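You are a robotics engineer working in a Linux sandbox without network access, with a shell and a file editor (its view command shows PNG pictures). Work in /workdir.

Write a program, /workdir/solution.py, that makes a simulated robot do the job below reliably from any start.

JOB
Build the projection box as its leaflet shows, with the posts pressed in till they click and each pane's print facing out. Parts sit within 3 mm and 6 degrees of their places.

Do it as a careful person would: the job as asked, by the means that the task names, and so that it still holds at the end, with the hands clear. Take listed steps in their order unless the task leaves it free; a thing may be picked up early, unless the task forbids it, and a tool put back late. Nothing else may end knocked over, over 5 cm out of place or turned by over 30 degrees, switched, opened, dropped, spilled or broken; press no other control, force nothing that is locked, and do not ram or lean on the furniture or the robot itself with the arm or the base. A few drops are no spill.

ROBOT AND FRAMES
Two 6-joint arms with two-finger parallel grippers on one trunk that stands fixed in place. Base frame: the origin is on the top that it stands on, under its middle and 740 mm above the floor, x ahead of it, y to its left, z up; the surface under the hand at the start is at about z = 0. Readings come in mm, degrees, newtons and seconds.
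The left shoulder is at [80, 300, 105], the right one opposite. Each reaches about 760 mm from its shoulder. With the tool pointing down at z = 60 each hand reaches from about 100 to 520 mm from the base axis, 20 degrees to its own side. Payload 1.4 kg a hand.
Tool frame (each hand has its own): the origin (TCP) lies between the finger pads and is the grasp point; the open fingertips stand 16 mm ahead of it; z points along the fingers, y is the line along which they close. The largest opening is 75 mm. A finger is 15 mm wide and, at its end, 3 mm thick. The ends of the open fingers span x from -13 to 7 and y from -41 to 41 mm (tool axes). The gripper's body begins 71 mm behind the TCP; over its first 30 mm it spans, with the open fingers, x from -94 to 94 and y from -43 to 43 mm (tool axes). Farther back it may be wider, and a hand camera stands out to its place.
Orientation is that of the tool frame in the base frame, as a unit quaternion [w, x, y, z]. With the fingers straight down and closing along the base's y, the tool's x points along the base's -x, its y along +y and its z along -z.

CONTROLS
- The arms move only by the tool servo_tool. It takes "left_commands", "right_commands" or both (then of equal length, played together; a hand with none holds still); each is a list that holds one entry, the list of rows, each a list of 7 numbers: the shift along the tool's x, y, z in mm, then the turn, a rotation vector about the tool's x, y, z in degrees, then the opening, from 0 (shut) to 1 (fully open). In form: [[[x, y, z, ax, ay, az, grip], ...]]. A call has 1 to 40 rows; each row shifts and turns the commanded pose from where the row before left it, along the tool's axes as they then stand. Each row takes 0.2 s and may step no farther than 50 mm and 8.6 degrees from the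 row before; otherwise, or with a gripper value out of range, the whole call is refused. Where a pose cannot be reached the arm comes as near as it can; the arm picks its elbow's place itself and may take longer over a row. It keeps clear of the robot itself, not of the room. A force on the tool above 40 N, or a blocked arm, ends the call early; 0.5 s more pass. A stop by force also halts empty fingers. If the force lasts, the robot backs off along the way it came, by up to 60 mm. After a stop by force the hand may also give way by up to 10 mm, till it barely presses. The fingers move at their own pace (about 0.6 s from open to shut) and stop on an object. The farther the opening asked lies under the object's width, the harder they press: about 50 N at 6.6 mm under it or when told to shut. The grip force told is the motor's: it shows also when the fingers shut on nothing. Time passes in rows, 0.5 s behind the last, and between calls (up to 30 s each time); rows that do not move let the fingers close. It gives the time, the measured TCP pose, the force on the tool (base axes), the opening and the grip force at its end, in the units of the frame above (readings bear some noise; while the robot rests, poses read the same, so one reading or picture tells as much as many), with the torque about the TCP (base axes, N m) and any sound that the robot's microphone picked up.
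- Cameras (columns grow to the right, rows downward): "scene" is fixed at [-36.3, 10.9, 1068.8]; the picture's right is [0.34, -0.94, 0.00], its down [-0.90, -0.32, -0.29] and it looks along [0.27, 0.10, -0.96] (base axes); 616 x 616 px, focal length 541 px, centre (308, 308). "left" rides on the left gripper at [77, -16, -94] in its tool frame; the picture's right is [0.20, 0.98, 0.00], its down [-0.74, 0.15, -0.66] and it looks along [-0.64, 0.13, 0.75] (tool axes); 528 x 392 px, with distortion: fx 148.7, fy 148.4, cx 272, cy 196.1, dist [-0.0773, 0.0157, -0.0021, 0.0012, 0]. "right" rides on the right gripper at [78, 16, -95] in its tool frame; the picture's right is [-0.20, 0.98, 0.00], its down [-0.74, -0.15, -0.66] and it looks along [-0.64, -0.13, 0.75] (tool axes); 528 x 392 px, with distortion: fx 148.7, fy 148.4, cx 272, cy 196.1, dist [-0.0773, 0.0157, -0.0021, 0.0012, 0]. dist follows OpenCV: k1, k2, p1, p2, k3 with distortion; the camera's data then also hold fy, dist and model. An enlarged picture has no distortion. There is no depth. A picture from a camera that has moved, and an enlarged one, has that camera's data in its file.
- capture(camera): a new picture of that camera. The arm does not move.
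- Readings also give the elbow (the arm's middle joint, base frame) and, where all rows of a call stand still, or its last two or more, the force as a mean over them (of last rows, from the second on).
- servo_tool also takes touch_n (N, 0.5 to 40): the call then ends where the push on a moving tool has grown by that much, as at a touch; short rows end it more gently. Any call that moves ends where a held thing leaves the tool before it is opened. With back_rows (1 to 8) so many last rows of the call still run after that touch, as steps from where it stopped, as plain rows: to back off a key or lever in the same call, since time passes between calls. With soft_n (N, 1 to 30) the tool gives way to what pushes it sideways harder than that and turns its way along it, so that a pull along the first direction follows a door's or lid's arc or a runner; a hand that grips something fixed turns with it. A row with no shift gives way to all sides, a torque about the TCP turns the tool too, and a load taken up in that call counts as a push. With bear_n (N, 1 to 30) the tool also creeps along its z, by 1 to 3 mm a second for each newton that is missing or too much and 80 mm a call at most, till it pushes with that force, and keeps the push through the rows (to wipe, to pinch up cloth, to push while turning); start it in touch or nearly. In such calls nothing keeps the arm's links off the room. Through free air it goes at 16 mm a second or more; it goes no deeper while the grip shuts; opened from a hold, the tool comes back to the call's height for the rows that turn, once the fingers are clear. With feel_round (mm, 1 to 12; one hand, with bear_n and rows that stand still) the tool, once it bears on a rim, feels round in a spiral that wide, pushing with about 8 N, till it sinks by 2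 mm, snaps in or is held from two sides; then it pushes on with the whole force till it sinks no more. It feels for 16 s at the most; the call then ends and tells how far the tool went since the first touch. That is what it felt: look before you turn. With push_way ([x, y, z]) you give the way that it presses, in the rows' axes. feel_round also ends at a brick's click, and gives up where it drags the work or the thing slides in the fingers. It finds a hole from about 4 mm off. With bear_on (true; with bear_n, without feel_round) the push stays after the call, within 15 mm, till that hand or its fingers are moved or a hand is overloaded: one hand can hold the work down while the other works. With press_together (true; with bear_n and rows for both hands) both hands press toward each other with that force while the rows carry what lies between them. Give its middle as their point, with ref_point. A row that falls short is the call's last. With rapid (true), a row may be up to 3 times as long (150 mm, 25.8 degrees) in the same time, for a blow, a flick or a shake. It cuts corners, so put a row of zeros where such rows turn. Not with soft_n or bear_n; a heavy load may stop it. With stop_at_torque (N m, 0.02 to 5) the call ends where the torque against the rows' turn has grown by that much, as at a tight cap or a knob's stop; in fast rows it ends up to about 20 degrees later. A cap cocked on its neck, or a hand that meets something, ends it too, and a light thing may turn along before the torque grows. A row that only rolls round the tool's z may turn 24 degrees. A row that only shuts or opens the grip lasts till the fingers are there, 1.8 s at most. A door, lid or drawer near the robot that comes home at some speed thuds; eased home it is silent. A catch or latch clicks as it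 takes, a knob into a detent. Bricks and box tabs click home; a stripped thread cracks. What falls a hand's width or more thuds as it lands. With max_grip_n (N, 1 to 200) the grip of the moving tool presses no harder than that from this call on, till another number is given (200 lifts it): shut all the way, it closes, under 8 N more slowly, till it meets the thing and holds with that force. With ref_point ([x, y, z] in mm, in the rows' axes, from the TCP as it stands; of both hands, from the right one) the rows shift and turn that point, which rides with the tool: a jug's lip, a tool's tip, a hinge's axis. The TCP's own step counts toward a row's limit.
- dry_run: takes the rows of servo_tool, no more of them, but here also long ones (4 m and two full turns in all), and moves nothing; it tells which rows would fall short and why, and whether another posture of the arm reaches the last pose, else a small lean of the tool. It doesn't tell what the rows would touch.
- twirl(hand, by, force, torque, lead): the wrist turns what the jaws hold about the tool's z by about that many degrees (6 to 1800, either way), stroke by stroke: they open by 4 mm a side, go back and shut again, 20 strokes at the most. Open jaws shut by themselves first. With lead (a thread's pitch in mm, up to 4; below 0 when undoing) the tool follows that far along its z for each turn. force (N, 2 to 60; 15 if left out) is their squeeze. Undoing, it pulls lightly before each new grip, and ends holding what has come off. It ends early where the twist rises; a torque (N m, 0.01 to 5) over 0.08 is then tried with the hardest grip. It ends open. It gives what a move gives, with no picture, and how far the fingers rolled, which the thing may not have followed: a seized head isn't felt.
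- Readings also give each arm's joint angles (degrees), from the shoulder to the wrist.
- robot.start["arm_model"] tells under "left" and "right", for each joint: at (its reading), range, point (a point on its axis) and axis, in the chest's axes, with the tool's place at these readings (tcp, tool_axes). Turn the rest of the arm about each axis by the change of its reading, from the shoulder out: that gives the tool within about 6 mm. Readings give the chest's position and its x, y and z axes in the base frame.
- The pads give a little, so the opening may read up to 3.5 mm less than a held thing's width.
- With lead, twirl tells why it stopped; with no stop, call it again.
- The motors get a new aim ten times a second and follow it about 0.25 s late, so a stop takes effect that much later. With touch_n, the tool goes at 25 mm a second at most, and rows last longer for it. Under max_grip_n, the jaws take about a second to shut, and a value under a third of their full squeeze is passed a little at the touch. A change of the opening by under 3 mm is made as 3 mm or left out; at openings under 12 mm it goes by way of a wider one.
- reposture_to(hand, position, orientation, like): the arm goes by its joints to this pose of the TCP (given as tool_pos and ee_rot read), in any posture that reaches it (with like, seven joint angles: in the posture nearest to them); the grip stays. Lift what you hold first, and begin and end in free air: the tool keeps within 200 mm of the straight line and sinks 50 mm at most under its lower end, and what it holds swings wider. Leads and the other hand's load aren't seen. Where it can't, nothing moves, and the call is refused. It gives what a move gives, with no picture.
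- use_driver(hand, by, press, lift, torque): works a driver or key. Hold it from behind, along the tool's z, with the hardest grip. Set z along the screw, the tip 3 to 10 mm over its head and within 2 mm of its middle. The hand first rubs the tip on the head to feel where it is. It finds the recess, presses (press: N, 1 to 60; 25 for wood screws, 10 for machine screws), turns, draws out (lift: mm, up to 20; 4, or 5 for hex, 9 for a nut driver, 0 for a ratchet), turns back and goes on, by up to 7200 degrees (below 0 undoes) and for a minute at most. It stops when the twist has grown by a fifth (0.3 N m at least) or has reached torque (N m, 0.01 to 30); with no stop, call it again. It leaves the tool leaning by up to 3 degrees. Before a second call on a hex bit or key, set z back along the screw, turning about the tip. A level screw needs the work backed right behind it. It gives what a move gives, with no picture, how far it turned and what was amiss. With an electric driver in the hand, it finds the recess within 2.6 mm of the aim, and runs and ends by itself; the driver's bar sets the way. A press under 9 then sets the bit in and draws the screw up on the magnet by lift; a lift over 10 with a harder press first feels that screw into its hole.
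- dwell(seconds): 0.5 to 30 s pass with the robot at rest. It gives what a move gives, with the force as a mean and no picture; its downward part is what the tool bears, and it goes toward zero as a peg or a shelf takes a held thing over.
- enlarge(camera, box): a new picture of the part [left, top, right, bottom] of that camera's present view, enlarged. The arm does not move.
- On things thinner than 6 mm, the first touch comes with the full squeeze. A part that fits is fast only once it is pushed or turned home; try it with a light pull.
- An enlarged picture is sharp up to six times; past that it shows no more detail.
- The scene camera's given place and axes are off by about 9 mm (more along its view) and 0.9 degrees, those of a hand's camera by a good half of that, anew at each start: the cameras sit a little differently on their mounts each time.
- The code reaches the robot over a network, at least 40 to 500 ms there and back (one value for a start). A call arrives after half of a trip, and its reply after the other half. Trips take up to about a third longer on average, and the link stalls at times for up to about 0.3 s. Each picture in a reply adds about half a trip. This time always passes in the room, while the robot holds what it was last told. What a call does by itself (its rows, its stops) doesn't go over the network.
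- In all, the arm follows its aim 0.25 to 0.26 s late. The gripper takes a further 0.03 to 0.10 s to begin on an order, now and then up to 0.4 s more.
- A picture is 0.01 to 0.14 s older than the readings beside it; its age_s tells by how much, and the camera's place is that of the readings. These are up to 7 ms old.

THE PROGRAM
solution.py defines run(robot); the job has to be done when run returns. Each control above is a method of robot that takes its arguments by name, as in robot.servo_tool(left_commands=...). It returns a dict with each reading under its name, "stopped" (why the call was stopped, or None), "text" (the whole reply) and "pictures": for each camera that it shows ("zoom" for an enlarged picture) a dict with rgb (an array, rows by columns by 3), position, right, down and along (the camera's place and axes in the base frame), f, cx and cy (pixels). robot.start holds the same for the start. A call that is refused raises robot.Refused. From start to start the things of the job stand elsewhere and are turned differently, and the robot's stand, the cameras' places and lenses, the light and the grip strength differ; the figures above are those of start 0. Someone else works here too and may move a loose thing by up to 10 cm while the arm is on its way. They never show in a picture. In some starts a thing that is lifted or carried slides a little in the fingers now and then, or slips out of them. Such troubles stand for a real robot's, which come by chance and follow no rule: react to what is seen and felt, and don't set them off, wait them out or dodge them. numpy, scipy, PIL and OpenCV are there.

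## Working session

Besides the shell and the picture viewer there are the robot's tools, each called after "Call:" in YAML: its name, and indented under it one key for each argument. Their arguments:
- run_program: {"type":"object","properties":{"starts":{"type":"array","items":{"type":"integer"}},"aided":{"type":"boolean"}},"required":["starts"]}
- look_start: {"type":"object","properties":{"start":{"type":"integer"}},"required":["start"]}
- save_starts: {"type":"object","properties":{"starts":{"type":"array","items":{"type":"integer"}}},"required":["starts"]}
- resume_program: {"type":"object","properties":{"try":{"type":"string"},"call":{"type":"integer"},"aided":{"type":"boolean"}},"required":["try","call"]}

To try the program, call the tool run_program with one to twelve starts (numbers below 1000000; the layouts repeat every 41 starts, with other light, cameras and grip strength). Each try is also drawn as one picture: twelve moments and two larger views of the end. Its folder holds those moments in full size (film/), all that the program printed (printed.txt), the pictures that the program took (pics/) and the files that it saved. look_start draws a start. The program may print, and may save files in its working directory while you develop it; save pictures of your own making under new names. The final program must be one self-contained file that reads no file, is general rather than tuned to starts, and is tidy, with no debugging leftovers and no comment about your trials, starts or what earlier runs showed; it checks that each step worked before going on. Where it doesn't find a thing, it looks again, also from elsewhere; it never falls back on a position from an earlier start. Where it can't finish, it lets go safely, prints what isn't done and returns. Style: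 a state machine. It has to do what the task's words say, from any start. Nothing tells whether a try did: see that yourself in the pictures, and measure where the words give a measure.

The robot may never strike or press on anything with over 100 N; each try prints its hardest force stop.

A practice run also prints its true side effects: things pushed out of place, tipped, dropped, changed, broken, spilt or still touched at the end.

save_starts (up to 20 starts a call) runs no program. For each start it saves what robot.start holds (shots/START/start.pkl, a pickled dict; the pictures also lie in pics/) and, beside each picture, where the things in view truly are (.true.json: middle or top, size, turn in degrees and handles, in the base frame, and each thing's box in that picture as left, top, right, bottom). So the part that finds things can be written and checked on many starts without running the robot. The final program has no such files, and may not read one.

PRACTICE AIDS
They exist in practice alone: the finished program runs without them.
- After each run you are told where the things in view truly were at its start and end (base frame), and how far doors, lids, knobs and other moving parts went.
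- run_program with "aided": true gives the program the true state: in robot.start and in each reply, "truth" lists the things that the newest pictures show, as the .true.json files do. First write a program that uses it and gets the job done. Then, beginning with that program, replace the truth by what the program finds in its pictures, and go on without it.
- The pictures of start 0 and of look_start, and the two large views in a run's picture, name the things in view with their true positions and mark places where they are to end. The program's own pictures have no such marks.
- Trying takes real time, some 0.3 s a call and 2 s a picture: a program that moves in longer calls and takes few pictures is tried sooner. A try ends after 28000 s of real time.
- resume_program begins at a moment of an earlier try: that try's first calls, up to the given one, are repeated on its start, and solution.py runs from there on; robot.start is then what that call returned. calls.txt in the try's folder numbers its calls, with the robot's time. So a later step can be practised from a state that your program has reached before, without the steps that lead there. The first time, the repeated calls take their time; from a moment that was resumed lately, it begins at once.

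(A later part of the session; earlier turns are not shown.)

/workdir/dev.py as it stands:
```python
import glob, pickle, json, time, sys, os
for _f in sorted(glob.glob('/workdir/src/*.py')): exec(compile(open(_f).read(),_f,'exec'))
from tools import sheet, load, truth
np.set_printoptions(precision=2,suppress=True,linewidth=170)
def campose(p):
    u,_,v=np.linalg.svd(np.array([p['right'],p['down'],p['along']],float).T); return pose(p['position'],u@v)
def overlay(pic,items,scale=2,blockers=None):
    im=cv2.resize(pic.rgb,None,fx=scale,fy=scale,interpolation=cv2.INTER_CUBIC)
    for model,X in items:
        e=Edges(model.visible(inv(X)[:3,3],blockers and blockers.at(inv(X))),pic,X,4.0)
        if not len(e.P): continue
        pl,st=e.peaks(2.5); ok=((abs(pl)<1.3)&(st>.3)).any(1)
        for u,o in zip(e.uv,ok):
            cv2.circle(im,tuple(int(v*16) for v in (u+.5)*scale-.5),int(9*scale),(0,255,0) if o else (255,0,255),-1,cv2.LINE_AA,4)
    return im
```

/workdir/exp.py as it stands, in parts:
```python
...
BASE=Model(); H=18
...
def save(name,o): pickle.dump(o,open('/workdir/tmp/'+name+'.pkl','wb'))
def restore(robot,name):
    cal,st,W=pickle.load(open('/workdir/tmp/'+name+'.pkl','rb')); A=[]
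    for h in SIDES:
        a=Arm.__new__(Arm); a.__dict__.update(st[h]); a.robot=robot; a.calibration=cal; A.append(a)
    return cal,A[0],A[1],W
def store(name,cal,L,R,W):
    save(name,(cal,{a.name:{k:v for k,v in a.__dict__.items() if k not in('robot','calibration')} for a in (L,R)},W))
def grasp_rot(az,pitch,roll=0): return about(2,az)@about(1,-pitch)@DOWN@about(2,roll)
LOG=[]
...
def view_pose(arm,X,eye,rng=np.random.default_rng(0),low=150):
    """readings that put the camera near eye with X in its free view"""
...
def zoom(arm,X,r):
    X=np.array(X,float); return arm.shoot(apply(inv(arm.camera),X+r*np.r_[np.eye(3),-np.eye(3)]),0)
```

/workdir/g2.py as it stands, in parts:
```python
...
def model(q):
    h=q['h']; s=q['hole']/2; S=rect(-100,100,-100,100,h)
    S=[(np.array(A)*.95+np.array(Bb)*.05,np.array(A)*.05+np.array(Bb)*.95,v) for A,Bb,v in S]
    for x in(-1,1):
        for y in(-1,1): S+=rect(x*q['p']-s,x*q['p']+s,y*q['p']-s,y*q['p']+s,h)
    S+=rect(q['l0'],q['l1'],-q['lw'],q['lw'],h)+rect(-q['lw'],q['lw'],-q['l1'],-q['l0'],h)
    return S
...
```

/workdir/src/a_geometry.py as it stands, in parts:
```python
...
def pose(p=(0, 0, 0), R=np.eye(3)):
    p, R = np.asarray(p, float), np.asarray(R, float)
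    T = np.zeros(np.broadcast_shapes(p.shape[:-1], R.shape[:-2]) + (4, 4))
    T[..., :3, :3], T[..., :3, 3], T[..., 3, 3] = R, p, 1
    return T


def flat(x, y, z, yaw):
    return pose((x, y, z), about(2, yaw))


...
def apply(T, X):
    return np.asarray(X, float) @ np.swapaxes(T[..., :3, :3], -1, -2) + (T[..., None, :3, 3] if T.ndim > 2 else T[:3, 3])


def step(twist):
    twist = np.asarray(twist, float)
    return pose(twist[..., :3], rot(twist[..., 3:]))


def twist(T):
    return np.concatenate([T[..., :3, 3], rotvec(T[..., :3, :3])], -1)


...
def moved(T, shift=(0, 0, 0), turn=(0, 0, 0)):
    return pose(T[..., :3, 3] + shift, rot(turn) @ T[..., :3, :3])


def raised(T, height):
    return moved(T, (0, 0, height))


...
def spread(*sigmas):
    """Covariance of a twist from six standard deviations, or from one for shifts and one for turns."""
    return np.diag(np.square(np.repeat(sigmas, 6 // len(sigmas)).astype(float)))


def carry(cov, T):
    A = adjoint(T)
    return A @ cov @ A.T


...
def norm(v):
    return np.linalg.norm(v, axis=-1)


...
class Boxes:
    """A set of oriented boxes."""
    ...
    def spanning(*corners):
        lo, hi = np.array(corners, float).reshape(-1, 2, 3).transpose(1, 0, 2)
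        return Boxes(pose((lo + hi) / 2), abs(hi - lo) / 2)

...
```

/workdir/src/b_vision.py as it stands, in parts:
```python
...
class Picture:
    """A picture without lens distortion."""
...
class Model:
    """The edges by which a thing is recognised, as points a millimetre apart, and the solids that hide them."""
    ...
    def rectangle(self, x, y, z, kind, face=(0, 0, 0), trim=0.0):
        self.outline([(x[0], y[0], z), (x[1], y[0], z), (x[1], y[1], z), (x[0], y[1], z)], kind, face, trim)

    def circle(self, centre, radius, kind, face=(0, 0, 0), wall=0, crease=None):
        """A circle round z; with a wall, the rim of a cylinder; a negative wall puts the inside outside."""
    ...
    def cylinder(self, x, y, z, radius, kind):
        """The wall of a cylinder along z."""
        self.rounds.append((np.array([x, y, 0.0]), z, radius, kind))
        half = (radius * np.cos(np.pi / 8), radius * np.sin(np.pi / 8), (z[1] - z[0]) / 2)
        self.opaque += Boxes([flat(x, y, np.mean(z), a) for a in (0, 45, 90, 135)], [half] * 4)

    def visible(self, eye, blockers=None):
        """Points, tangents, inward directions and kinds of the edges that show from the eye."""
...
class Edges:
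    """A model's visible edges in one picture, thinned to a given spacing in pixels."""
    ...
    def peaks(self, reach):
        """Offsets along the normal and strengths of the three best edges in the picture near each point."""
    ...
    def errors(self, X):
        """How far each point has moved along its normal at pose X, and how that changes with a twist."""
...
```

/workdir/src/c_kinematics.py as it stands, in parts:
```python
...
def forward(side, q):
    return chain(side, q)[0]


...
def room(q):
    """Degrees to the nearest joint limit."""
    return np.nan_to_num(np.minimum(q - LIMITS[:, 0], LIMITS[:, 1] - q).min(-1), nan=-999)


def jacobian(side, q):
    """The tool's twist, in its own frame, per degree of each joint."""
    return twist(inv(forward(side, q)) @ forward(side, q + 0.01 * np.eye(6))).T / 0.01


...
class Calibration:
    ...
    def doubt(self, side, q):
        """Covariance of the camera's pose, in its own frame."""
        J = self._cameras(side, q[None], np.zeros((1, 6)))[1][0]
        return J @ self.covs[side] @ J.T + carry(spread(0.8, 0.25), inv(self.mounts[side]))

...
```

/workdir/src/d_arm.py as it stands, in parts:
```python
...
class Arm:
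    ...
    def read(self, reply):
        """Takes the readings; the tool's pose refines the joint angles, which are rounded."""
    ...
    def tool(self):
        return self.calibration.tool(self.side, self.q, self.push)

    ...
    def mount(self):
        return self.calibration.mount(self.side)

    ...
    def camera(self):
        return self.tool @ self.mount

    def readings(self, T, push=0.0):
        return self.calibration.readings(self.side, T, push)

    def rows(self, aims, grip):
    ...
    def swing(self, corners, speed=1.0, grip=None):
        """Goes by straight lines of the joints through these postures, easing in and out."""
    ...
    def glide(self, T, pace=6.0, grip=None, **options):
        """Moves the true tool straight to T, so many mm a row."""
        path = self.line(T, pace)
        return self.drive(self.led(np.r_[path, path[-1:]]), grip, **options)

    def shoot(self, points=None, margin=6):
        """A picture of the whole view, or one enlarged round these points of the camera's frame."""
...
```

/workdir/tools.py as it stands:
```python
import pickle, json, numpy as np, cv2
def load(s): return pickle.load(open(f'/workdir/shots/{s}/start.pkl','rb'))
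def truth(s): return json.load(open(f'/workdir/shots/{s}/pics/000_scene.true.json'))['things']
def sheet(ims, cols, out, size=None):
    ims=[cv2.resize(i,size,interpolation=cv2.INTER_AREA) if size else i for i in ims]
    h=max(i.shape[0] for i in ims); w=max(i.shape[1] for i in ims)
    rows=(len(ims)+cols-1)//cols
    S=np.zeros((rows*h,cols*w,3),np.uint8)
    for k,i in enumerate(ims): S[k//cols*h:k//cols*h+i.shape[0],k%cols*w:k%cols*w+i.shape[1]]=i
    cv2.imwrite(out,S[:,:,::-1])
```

Call:
resume_program:
  try: "011_start2"
  call: 30

```text
start 2: the program ran to its end; ended at 138 s after 22 calls; force stops 0; side effects: views post0 is still touched; picture: runs/014_start2/film.png
truly, at the start (base frame, mm): projection base middle [281.0, 103.0, 15.0], turned 101.0 degrees; orange step block middle [197.0, 561.0, 35.0], turned 108.0 degrees; orange round boss middle [203.0, 419.0, 28.0], turned -135.0 degrees; blue pane middle [298.0, -206.0, 57.0], turned -101.0 degrees; green pane middle [381.0, -223.0, 57.0], turned -101.0 degrees; yellow pane middle [425.0, 476.0, 25.0], turned 126.0 degrees; grooved post middle [227.0, -110.0, 70.0], turned -101.0 degrees; grooved post middle [215.0, -169.0, 70.0], turned -101.0 degrees; grooved post middle [203.0, -228.0, 70.0], turned -101.0 degrees; grooved post middle [191.0, -287.0, 70.0], turned -101.0 degrees; parts board middle [322.0, -221.0, 14.0], turned -101.0 degrees; parts board middle [356.0, 425.0, 13.0], turned -90.0 degrees; projection box leaflet middle [626.0, 110.0, 133.0], turned -90.0 degrees
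truly, at the end (base frame, mm): projection base middle [281.0, 103.0, 15.0], turned 101.0 degrees; orange step block middle [197.0, 561.0, 35.0], turned 108.0 degrees; orange round boss middle [203.0, 419.0, 28.0], turned -135.0 degrees; blue pane middle [298.0, -206.0, 57.0], turned -101.0 degrees; yellow pane middle [425.0, 476.0, 25.0], turned 126.0 degrees; grooved post middle [333.0, -52.0, 302.0], turned -137.0 degrees; grooved post middle [215.0, -169.0, 70.0], turned -101.0 degrees; grooved post middle [203.0, -228.0, 70.0], turned -101.0 degrees; grooved post middle [191.0, -287.0, 70.0], turned -101.0 degrees; parts board middle [356.0, 425.0, 13.0], turned -90.0 degrees; parts board middle [322.0, -221.0, 14.0], turned -101.0 degrees; projection box leaflet middle [626.0, 110.0, 133.0], turned -90.0 degrees
[ 39.59 -10.91 118.63  59.02  74.51 -33.8 ] [ 39.56 -10.14 104.23  72.61  74.5  -33.83]
[ 0.57 -1.3   0.54  0.12 -0.14 -0.33]
19.3 [2.11 1.41 1.74] [ 1.38 -1.24  0.68  0.24 -0.31 -0.44]
19.3 [-3.4 -0.6 -3.4]
[343.87 -45.1  293.05]
[-16.99 125.75  24.26] [431.12  39.41 213.36]
[ 70.67 118.56 -20.25] [429.31   3.13 308.79]
[ 28.36 109.22  78.18] [459.41  14.07 256.62]
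```

```bash
cd /workdir && python3 -c "
from dev import *
o=pickle.load(open('tmp/post.pkl','rb'))
sheet([np.clip(255*(x[1].rgb/255.)**.7,0,255).astype(np.uint8)[::-1,::-1] for x in o],4,'tmp/a.png')
"
```

```text
(no output)
```

View /workdir/tmp/a.png

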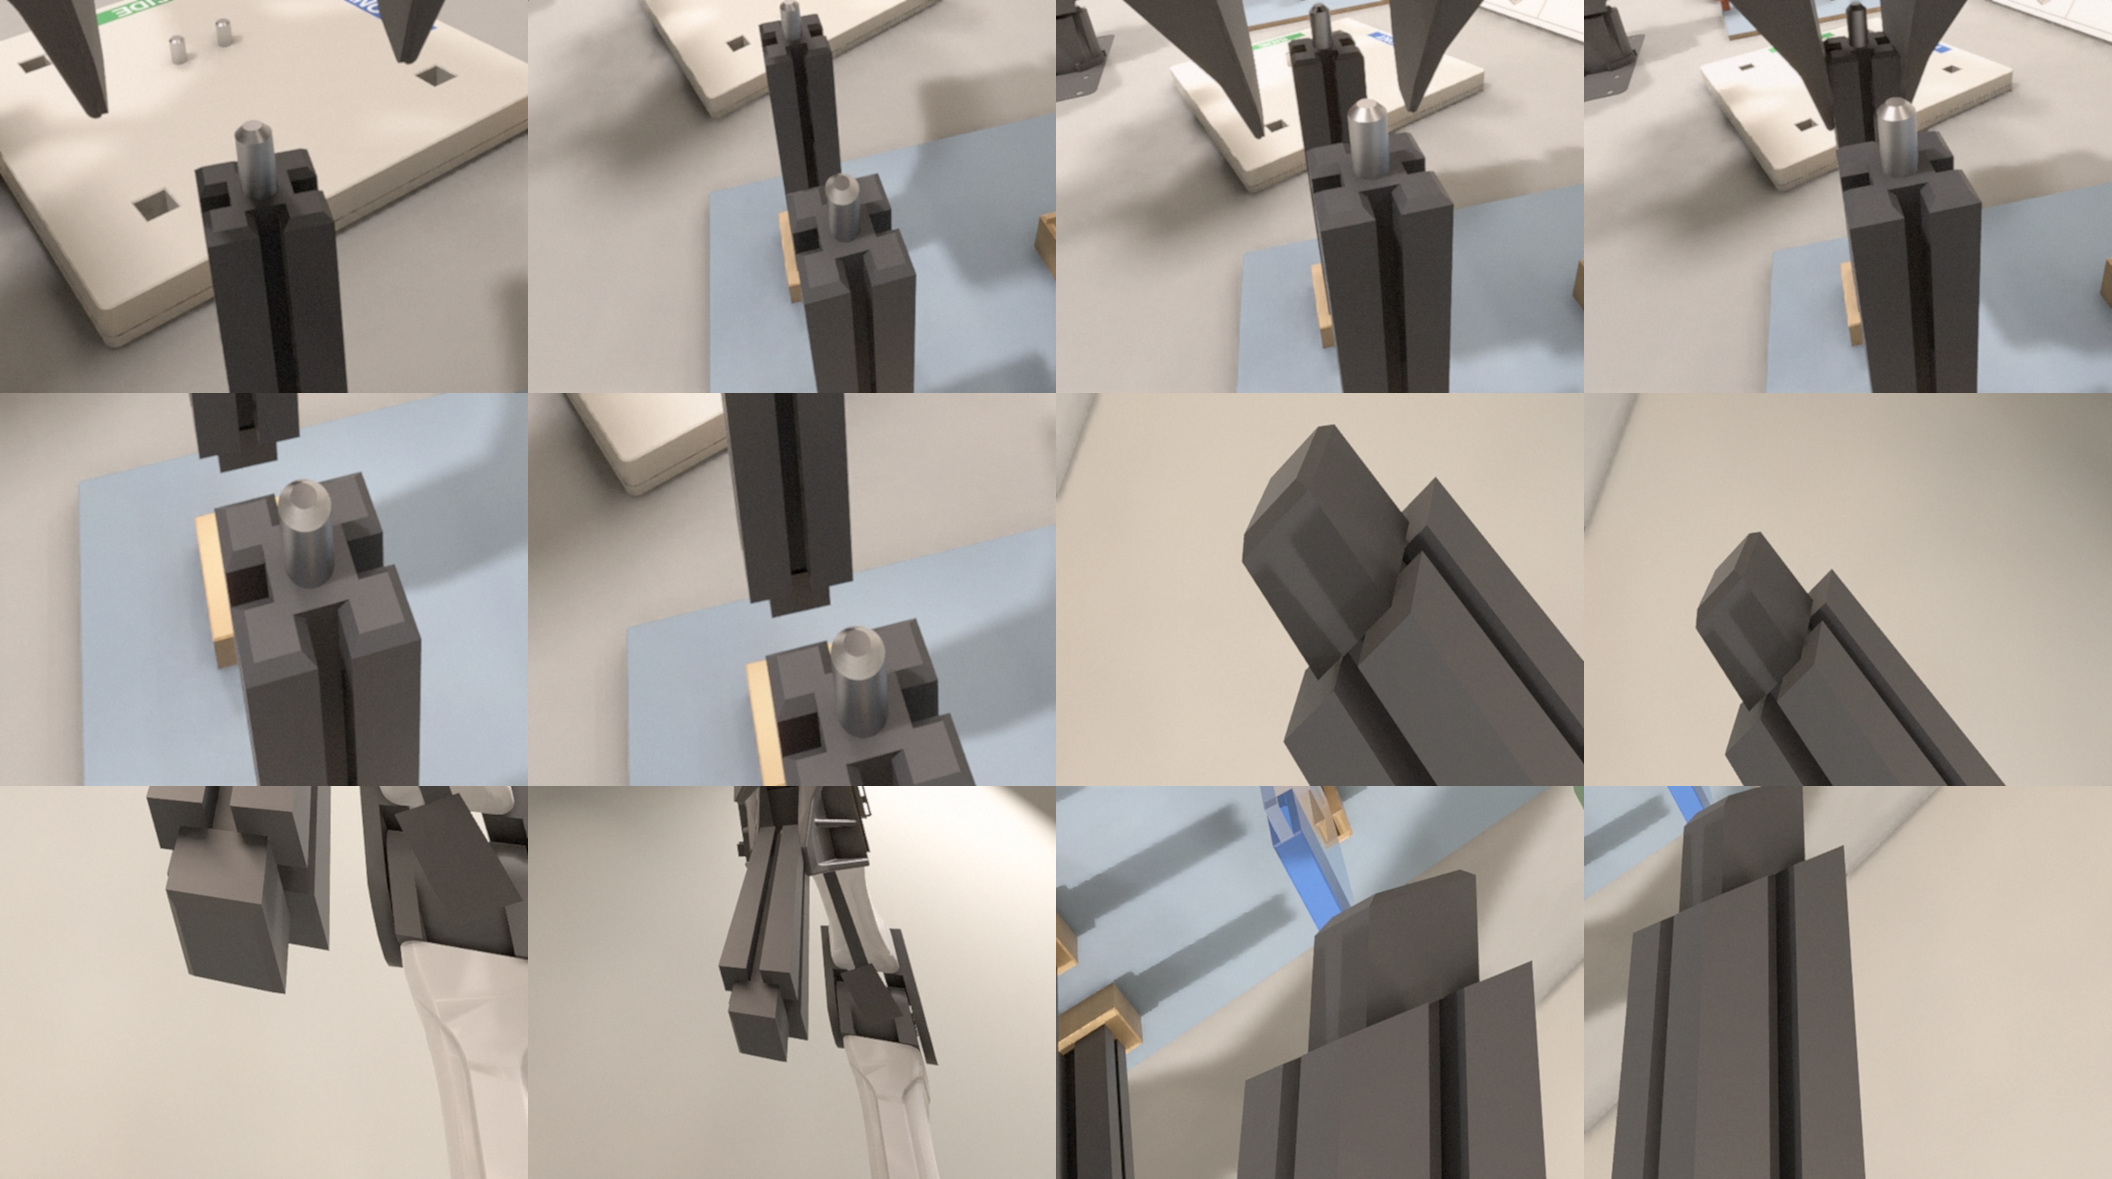

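```bash
cd /workdir && cat > dims.py <<'E'
from exp import *
def matches(model,pic,X,reach):
    e=Edges(model.visible(inv(X)[:3,3]),pic,X,4.0)
    if not len(e.P): return None
    pl,st=e.peaks(reach); w=st*np.exp(-.5*(pl/reach*1.5)**2); k=w.argmax(1); i=np.arange(len(k))
    ok=st[i,k]>.3
    return e,pl[i,k],ok
def dimfit(views,build,par,free,reaches=(6,4,3,2,2),sig=1.0):
    """views [pic,X]; finite differences through nearest model rows"""
    from scipy.spatial import cKDTree
    par=dict(par); p0=dict(par)
    for reach in reaches:
        m=build(par); ms=[build({**par,k:par[k]+.1}) for k in free]
        n=len(free); H=np.zeros((n+6*len(views),)*2); g=np.zeros(len(H)); res=[]
        for v,(pic,X) in enumerate(views):
            r=matches(m,pic,X,reach)
            if r is None: continue
            e,gap,ok=r; J=np.zeros((len(gap),len(H))); J[:,n+6*v:n+6*v+6]=Jp=e.errors(X)[1]
            vis=m.visible(inv(X)[:3,3]); tan=vis[1][cKDTree(vis[0]).query(e.P)[1]]
            for k,mm in enumerate(ms):
                P2,t2=mm.visible(inv(X)[:3,3])[:2]
                d,i=cKDTree(np.c_[P2,t2*3]).query(np.c_[e.P,tan*3]); dP=P2[i]-e.P; dP-=(dP*t2[i]).sum(1)[:,None]*t2[i]
                dP[norm(dP)>.25]=0
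                J[:,k]=(Jp[:,:3]*dP).sum(1)/.1
            w=ok/(1+(gap/max(.5,reach/3))**2); H+=J.T@(J*w[:,None]); g+=J.T@(w*gap); res.append(np.median(abs(gap[ok])))
        H+=np.diag(np.r_[np.full(n,1/sig**2),np.full(6*len(views),.01)]); g[:n]+=np.array([p0[k]-par[k] for k in free])/sig**2
        d=np.linalg.solve(H,g); sd=np.sqrt(np.diag(np.linalg.inv(H)))
        for k,f in enumerate(free): par[f]+=d[k]
        for v in range(len(views)): views[v][1]=views[v][1]@step(d[n+6*v:n+6*v+6])
    print(np.array(res),{f:'%.2f±%.2f'%(par[f],sd[k]) for k,f in enumerate(free)})
    return par
def bright(pic):
    q=Picture.__new__(Picture); q.__dict__.update(pic.__dict__); return q
def show(views,m,cols=3,scale=1.3,name='tmp/a.png'):
    sheet([np.clip(255*(overlay(p,[(m,X)],scale)/255.)**.75,0,255).astype(np.uint8)[::-1,::-1] for p,X in views],cols,name)
E
cat > g9.py <<'E'
from dims import *
def post(p):
    m=Model(); g=p['gw']/2; L=p['bl']; c=p['cc']; t=p['tw']/2; tl=p['tl']; tc=p['tc']
    for sx,sy in itertools.product((-1,1),repeat=2):
        lo,hi=np.sort([[sx*g,sy*g,0],[sx*10,sy*10,L-c]],0)
        m.box(lo,hi,DARK,skip=lambda a,b:(abs(a[0])<5 and abs(a[1])<5 and a[2]!=b[2]))
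        m.rectangle(sorted((sx*(g+c),sx*(10-c))),sorted((sy*(g+c),sy*(10-c))),L,CREASE,EZ)
    m.opaque+=Boxes.spanning((-p['core'],-p['core'],0),(p['core'],p['core'],L))
    m.box((-t,-t,-tl+tc),(t,t,0),DARK,skip=lambda a,b:a[2]==b[2]==0)
    m.box((-t+tc,-t+tc,-tl),(t-tc,t-tc,-tl+tc),DARK,skip=lambda a,b:b[2]>-tl)
    m.cylinder(0,0,(L,124-tl-p['pc']),p['pr'],CREASE); m.circle((0,0,124-tl),p['pr']-p['pc2'],CREASE,EZ); m.circle((0,0,124-tl-p['pc']),p['pr'],CREASE,EZ)
    return m
par=dict(gw=4,bl=100,cc=1,tw=12,tl=12,tc=1,core=5,pr=2.75,pc=1.5,pc2=1.5)
o=pickle.load(open('tmp/post.pkl','rb')); m=post(par); views=[]
for k in (0,5,6,7,8,9,10,11):
    _,pic,C,P=o[k]; X0=inv(C)@P@pose((0,0,-50))
    f=fit(m,[pic],[X0],carry(spread(4,2),pose((0,0,50))) if k<6 else carry(spread(8,3),pose((0,0,50))),tries=4000); print(k,f.share,twist(inv(X0)@f.X)); views.append([pic,f.X])
par=dimfit(views,post,par,['gw','bl','cc','tw','tl','tc','pr','pc','pc2'])
show(views,post(par),3)
E
python3 g9.py
```

```text
0 0.6430446194225722 [-1.93 -0.32  0.13  0.13 -0.84 -0.73]
5 0.7547892720306514 [-4.78  0.93  0.02 -0.73  0.3  -2.48]
6 0.4978540772532189 [-4.62  2.08  2.77  2.99 -1.97 -0.57]
7 0.7704918032786885 [-4.73  1.92  2.96 -0.61  0.5  -0.54]
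8 0.7804878048780488 [-6.18  2.63  4.76 -0.96  0.71 -0.5 ]
9 0.5 [-10.74   1.15   0.9   -0.41  -1.73   4.85]
10 0.6142131979695431 [-7.99  2.34  5.09 -0.21  0.91 -0.19]
11 0.6621621621621622 [-7.86  2.45  5.13 -0.28  1.04 -0.19]
[0.17 0.11 0.27 0.08 0.15 0.78 0.07 0.08] {'gw': '3.86±0.03', 'bl': '99.68±0.11', 'cc': '1.35±0.03', 'tw': '12.00±0.02', 'tl': '12.02±0.02', 'tc': '1.17±0.02', 'pr': '2.96±0.03', 'pc': '1.54±0.12', 'pc2': '1.45±0.13'}
```

View /workdir/tmp/a.png

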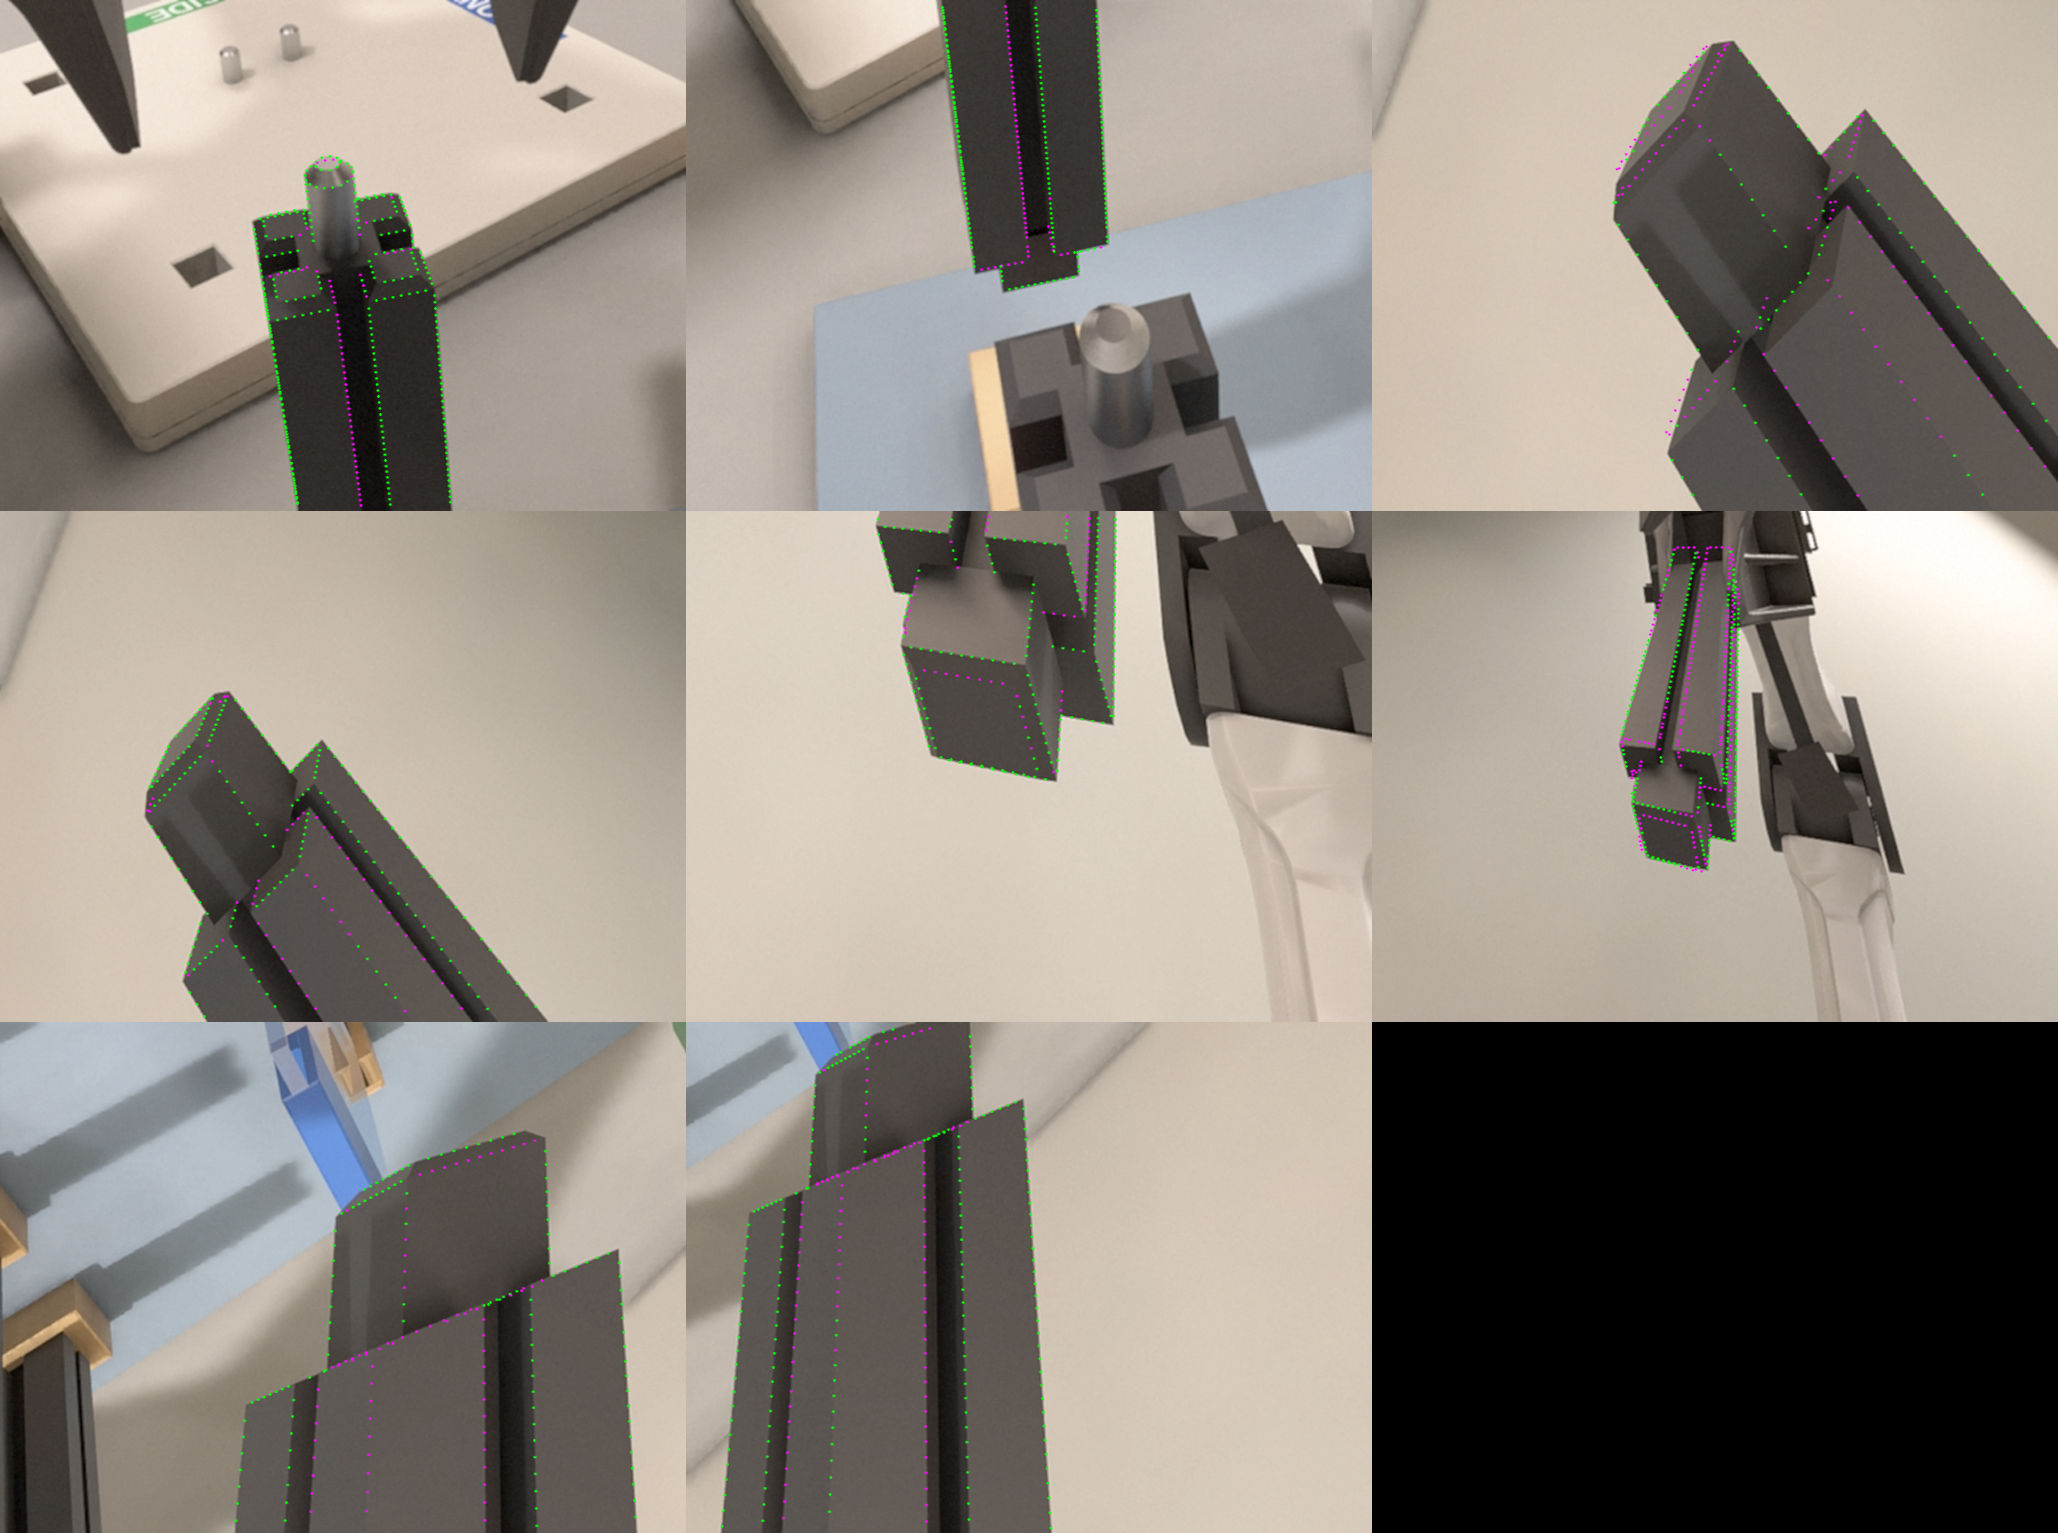

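```bash
cd /workdir && cat >> exp.py <<'E'
def post_model():
    m=Model(); g=1.9; L=100; c=1.4; t=6; tl=12; tc=1.2
    for sx,sy in itertools.product((-1,1),repeat=2):
        lo,hi=np.sort([[sx*g,sy*g,0],[sx*10,sy*10,L-c]],0)
        m.box(lo,hi,DARK,skip=lambda a,b:(min(abs(a[0]),abs(a[1]))<5 and a[2]!=b[2]))
    m.opaque+=Boxes.spanning((-10,-10,0),(10,10,L-c))
    m.box((-t,-t,-tl+tc),(t,t,0),DARK,skip=lambda a,b:a[2]==b[2]==0)
    m.cylinder(0,0,(L,110.5),3,CREASE); m.circle((0,0,112),1.5,CREASE,EZ); m.circle((0,0,110.5),3,CREASE,EZ)
    return m
POST=post_model()
def wjac(side,q):
    T=forward(side,q); J=jacobian(side,q); return np.r_[T[:3,:3]@J[:3],T[:3,:3]@J[3:]]
def torques(side,q,F,M):
    J=wjac(side,q); return J[:3].T@F/1000/DEG+J[3:].T@M
E
cat > solution.py <<'E'
import sys
sys.path.insert(0,'/workdir')
from exp import *
def run(robot):
    cal,L,R,W=restore(robot,'s2post'); out=[]
    G=pickle.load(open('/workdir/tmp/G.pkl','rb'))@pose((0,0,-50))
    B=cal.base()
    def inhand(G,s):
        X0=inv(R.mount)@G; p=R.shoot(apply(X0,[(0,0,-14),(10,10,112),(-10,-10,100),(10,-10,0),(-10,10,0)]))
        f=fit(POST,[p],[X0],carry(spread(*s),pose((0,0,90))),tries=3000); print('hand',f.share,twist(inv(X0)@f.X),np.sqrt(np.diag(f.cov))); out.append((p,POST,f.X)); return R.mount@f.X
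    def base(G):
        X0=inv(R.camera)@cal.base(); p=R.shoot(apply(X0,BASE.rows[::20,:3])); blk=POST.opaque.at(inv(R.mount)@G)
        f=fit(BASE,[p],[X0],carry(cal.doubt(R.side,R.q),inv(X0))+spread(1,.3),blk); print('base',f.share,twist(inv(X0)@f.X)); out.append((p,BASE,f.X))
        return R.camera@f.X
    hole=flat(-65,65,18,0)
    goals=[B@hole@flat(0,0,0,a) for a in (0,90,180,270)]
    qs=[R.readings(raised(g,30)@inv(G)) for g in goals]; print(np.array(qs))
    k=int(np.argmax([room(q)-.3*abs(q[5]) for q in qs])); hole=hole@flat(0,0,0,90*k)
    R.swing(R.readings(raised(B@hole,45)@inv(G)))
    G=inhand(G,(3,2)); B=base(G)
    R.glide(raised(B@hole,18)@inv(G),3); print('err',twist(inv(B@hole)@R.tool@G))
    G=inhand(G,(1,1)); B=base(G); print('err',twist(inv(B@hole)@R.tool@G))
    X=apply(B@hole,(0,0,6)); q=view_pose(L,X,X+(90,120,110)); L.swing(q)
    def other():
        X0=inv(L.camera)@cal.base(); P0=X0@inv(B)@R.tool@G
        p=L.shoot(apply(X0,BASE.rows[::20,:3])); z=zoom(L,apply(cal.base()@hole,(0,0,15)),30)
        f=fit(BASE,[p,z],[X0],carry(cal.doubt(L.side,L.q),inv(X0))+spread(1,.3),POST.opaque.at(P0)); P0=f.X@inv(B)@R.tool@G
        g=fit(POST,[p,z],[P0],spread(2,1.5)); print('other',f.share,g.share,twist(inv(f.X@hole)@g.X),np.sqrt(np.diag(g.cov))); out.append((z,POST,g.X))
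    other()
    for h in (14,8,0):
        R.glide(raised(B@hole,h)@inv(G),1.5); print('err',h,twist(inv(B@hole)@R.tool@G),R.force,R.reply['text'][-150:] if 'click' in R.reply['text'] else '')
        other()
    save('ins',out); save('log2',LOG); store('s2in',cal,L,R,W); save('G2',(G,B,hole))
E
```

```text
(no output)
```

Call:
resume_program:
  try: "014_start2"
  call: 52

```text
start 2: the program ran to its end; ended at 161 s after 18 calls; force stops 0; side effects: views post0 is still touched; picture: runs/015_start2/film.png
truly, at the start (base frame, mm): projection base middle [281.0, 103.0, 15.0], turned 101.0 degrees; orange step block middle [197.0, 561.0, 35.0], turned 108.0 degrees; orange round boss middle [203.0, 419.0, 28.0], turned -135.0 degrees; blue pane middle [298.0, -206.0, 57.0], turned -101.0 degrees; green pane middle [381.0, -223.0, 57.0], turned -101.0 degrees; yellow pane middle [425.0, 476.0, 25.0], turned 126.0 degrees; grooved post middle [227.0, -110.0, 70.0], turned -101.0 degrees; grooved post middle [215.0, -169.0, 70.0], turned -101.0 degrees; grooved post middle [203.0, -228.0, 70.0], turned -101.0 degrees; grooved post middle [191.0, -287.0, 70.0], turned -101.0 degrees; parts board middle [322.0, -221.0, 14.0], turned -101.0 degrees; parts board middle [356.0, 425.0, 13.0], turned -90.0 degrees; projection box leaflet middle [626.0, 110.0, 133.0], turned -90.0 degrees
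truly, at the end (base frame, mm): projection base middle [281.0, 103.0, 15.0], turned 101.0 degrees; orange step block middle [197.0, 561.0, 35.0], turned 108.0 degrees; orange round boss middle [203.0, 419.0, 28.0], turned -135.0 degrees; blue pane middle [298.0, -206.0, 57.0], turned -101.0 degrees; green pane middle [381.0, -223.0, 57.0], turned -101.0 degrees; yellow pane middle [425.0, 476.0, 25.0], turned 126.0 degrees; grooved post middle [230.0, 23.0, 80.0], turned -78.0 degrees; grooved post middle [215.0, -169.0, 70.0], turned -101.0 degrees; grooved post middle [203.0, -228.0, 70.0], turned -101.0 degrees; grooved post middle [191.0, -287.0, 70.0], turned -101.0 degrees; parts board middle [322.0, -221.0, 14.0], turned -101.0 degrees; projection box leaflet middle [626.0, 110.0, 133.0], turned -90.0 degrees; parts board middle [356.0, 425.0, 13.0], turned -90.0 degrees
[[  61.72   38.4    50.12  117.83  105.4   146.2 ]
 [  62.34   14.34   85.41   70.24  109.83   51.61]
 [  55.     13.35   86.9    67.34   72.44  -39.8 ]
 [  55.22   37.25   51.9   115.32   72.38 -135.21]]
hand 0.7325581395348837 [-4.48  1.04  0.47 -0.29  0.63 -1.35] [0.18 0.13 0.19 0.06 0.23 0.5 ]
base 0.9630434782608696 [ 0.64 -0.63  0.44  0.04 -0.11 -0.04]
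err [ 2.49  1.62 13.98 -0.22 -0.42 -0.16]
hand 0.7406015037593985 [ 0.24  0.18  0.01  0.11 -0.17 -0.63] [0.18 0.11 0.16 0.06 0.2  0.44]
base 0.9195402298850575 [ 2.23 -0.58  1.29 -0.05 -0.34  0.09]
err [ 4.07  1.75 13.52 -0.2  -0.82 -0.91]
other 0.9184549356223176 0.7613293051359517 [ 7.35 -0.81 14.29  0.39 -0.62  0.96] [0.26 0.26 0.24 0.39 0.4  0.19]
err 14 [ 2.67 -0.63 11.24 -0.32 -0.48 -0.05] [3.6 2.9 1.2] 
other 0.8602620087336245 0.7507082152974505 [ 4.51 -1.76 12.07  0.35 -0.01  1.56] [0.21 0.22 0.2  0.38 0.38 0.17]
err 8 [ 1.77 -0.92 10.95  0.01 -0.02 -0.02] [3.  0.8 4.5] 
other 0.8546255506607929 0.652542372881356 [ 4.19 -1.81 11.63  0.6   0.3   1.43] [0.24 0.25 0.23 0.41 0.4  0.23]
err 0 [ 1.67 -0.06 10.86  0.12  0.27 -0.46] [ 0.7  0.8 11.4] 
other 0.8622222222222222 0.6581196581196581 [ 4.24 -1.75 11.67  0.64  0.71  0.93] [0.24 0.25 0.22 0.4  0.4  0.22]
```

```bash
cd /workdir && python3 -c "
from dims import *
o=pickle.load(open('tmp/ins.pkl','rb'))
sheet([np.clip(255*(overlay(p,[(m,X)],1.3)/255.)**.75,0,255).astype(np.uint8)[::-1,::-1] for p,m,X in o[:6]],3,'tmp/a.png')
A=[];Bq=[]
for n in ('log1','log2'):
  for side,aim,q,F,M,s in pickle.load(open('tmp/%s.pkl'%n,'rb')):
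    print(side,aim-q,torques(side,q,F,M))
"; python3 - <<'E'
import json,glob
for f in sorted(glob.glob('/workdir/runs/015_start2/pics/*.json'))[-12:]:
    d=json.load(open(f)); print(f[-14:],d.get('position'),d.get('age_s'),d.get('f'))
E
```

```text
-1 [ 0.76  0.74  0.93  0.42 -0.59 -0.44] [-0.16 -0.44 -0.52 -0.05  0.09  0.01]
-1 [ 0.54 -0.88  0.85 -0.85 -0.17  0.67] [-0.21 -0.31 -1.08 -0.6   0.11 -0.11]
-1 [ 0.49 -0.53  0.69 -0.85  0.62  0.56] [-0.09 -0.33 -0.97 -0.53 -0.   -0.09]
-1 [ 0.57 -0.47  0.64 -0.64  0.58  0.55] [-0.12 -0.36 -1.1  -0.62  0.04 -0.06]
-1 [-0.09  0.79 -1.59  0.72  0.49  0.46] [ 0.45  0.51  1.46  0.73 -0.24  0.12]
-1 [-0.   -0.73 -1.07 -1.78  1.01  0.75] [ 0.41  0.78  1.08  0.58 -0.19  0.01]
1 [ 0.3   0.67 -0.38 -1.6  -1.14  0.76] [ 0.21  0.54  1.34  0.64 -0.1  -0.14]
1 [ 0.55  1.04 -0.84 -0.48 -0.93 -0.36] [ 1.54 -0.72  0.27 -0.12 -0.51  0.21]
1 [-0.28 -1.4   0.96  0.48  0.68  0.66] [-0.72  0.16 -0.95 -0.49  0.57  0.09]
1 [ 0.19 -0.57  0.67  1.08  1.11 -0.43] [ 0.34 -0.25 -0.85 -0.64 -0.26  0.11]
-1 [ 0.89  1.02 -1.54  0.77 -0.55 -0.3 ] [-0.07  0.72  1.41  0.83  0.16  0.1 ]
-1 [ 0.56 -1.29  0.6  -0.72  0.55 -0.29] [-0.02 -0.44 -1.62 -1.17 -0.11 -0.07]
1 [ 0.64  0.62  1.04 -0.74 -1.84 -1.29] [-0.92 -0.32 -0.48 -0.08  0.13  0.13]
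-1 [ 0.54 -1.04  0.59 -1.05 -0.73 -0.39] [-0.61 -0.28 -1.35 -1.03  0.3  -0.11]
-1 [ 0.47 -0.41  1.   -1.51 -0.67  0.62] [-0.72 -1.32 -1.67 -0.52  0.31 -0.12]
-1 [-0.06  1.59  2.32 -2.78 -0.56  0.32] [ 0.01 -3.53 -3.15 -0.27 -0.1  -0.03]
/075_zoom.json [247.7, -109.4, 211.0] 0.044 473.9
/076_zoom.json [247.4, -109.2, 211.1] 0.033 417.1
/078_zoom.json [250.2, -109.1, 183.2] 0.039 487.8
/079_zoom.json [250.2, -109.1, 183.1] 0.049 406.1
/082_zoom.json [337.6, 154.6, 129.3] 0.039 202.7
/083_zoom.json [337.6, 154.6, 129.3] 0.029 764.4
/086_zoom.json [336.6, 151.4, 129.8] 0.032 202.7
/087_zoom.json [336.5, 151.4, 129.8] 0.045 764.4
/089_zoom.json [336.4, 151.3, 129.6] 0.041 202.7
/090_zoom.json [336.4, 151.3, 129.5] 0.031 764.4
/092_zoom.json [336.5, 150.9, 129.5] 0.02 202.7
/093_zoom.json [336.6, 150.9, 129.6] 0.023 764.4
```

View /workdir/tmp/a.png

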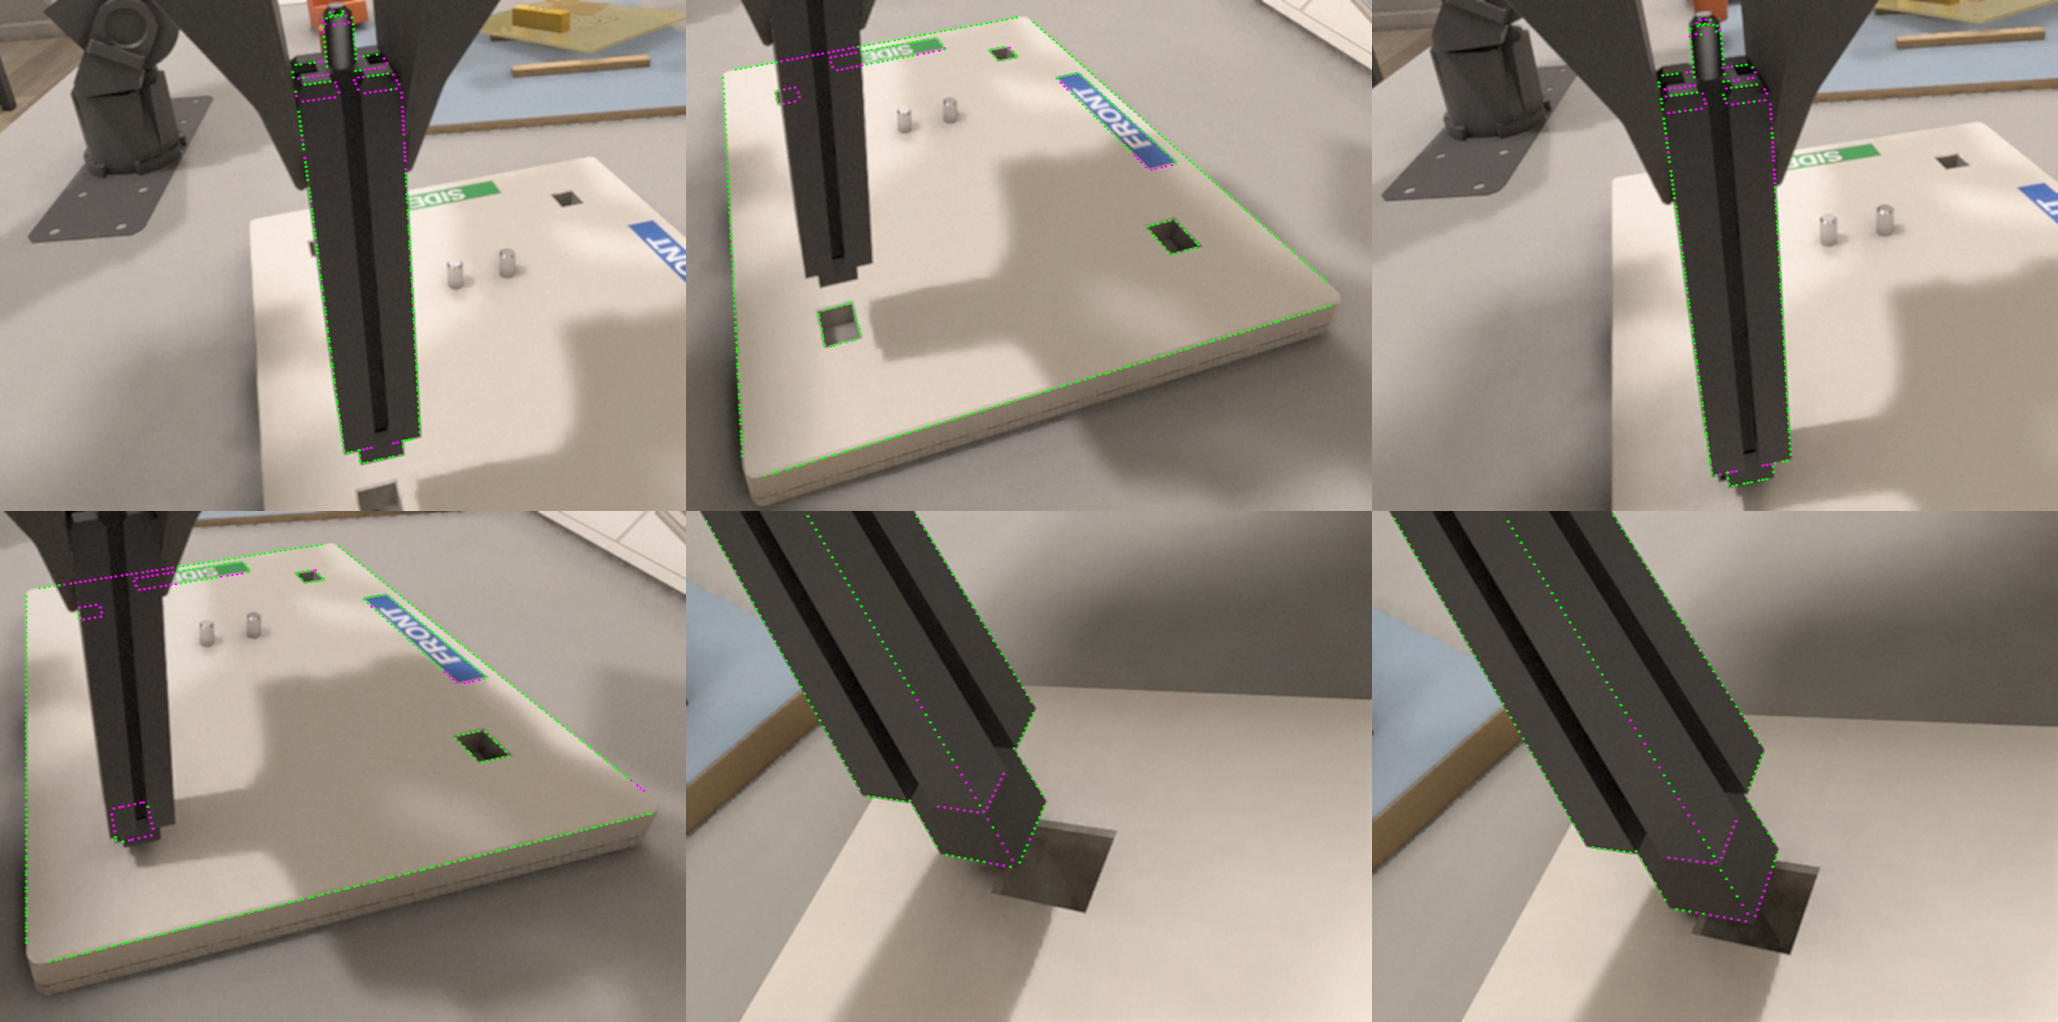

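```bash
cd /workdir && cat > solution.py <<'E'
import sys
sys.path.insert(0,'/workdir')
from exp import *
def run(robot):
    cal,L,R,W=restore(robot,'s2'); out=[]
    T=pose((300,150,250),grasp_rot(-30,45))
    def watch(tag,fn,n):
        for k in range(n):
            L.read(fn()); print(tag,L.reply['t'],L.aim-L.q,L.force)
    L.swing(L.readings(T)); print(L.reply['t'],L.aim-L.q)
    watch('cap',lambda:robot.enlarge(camera='left',box=[0,0,100,75]),2)
    watch('dwell',lambda:robot.dwell(seconds=1),3)
    watch('dwell',lambda:robot.dwell(seconds=8),2)
    watch('rightstill',lambda:robot.servo_tool(right_commands=[[[0,0,0,0,0,0,1]]*5]),2)
    watch('still',lambda:robot.servo_tool(left_commands=[[[0,0,0,0,0,0,1]]*5]),2)
    L.glide(moved(T,(20,10,-30)),3); print(L.reply['t'],L.aim-L.q)
    watch('rightstill',lambda:robot.servo_tool(right_commands=[[[0,0,0,0,0,0,1]]*5]),3)
    watch('rightmove',lambda:robot.servo_tool(right_commands=[[[0,0,-3,0,0,0,1]]*5]),3)
    watch('dwell',lambda:robot.dwell(seconds=8),2)
E
```

```text
(no output)
```

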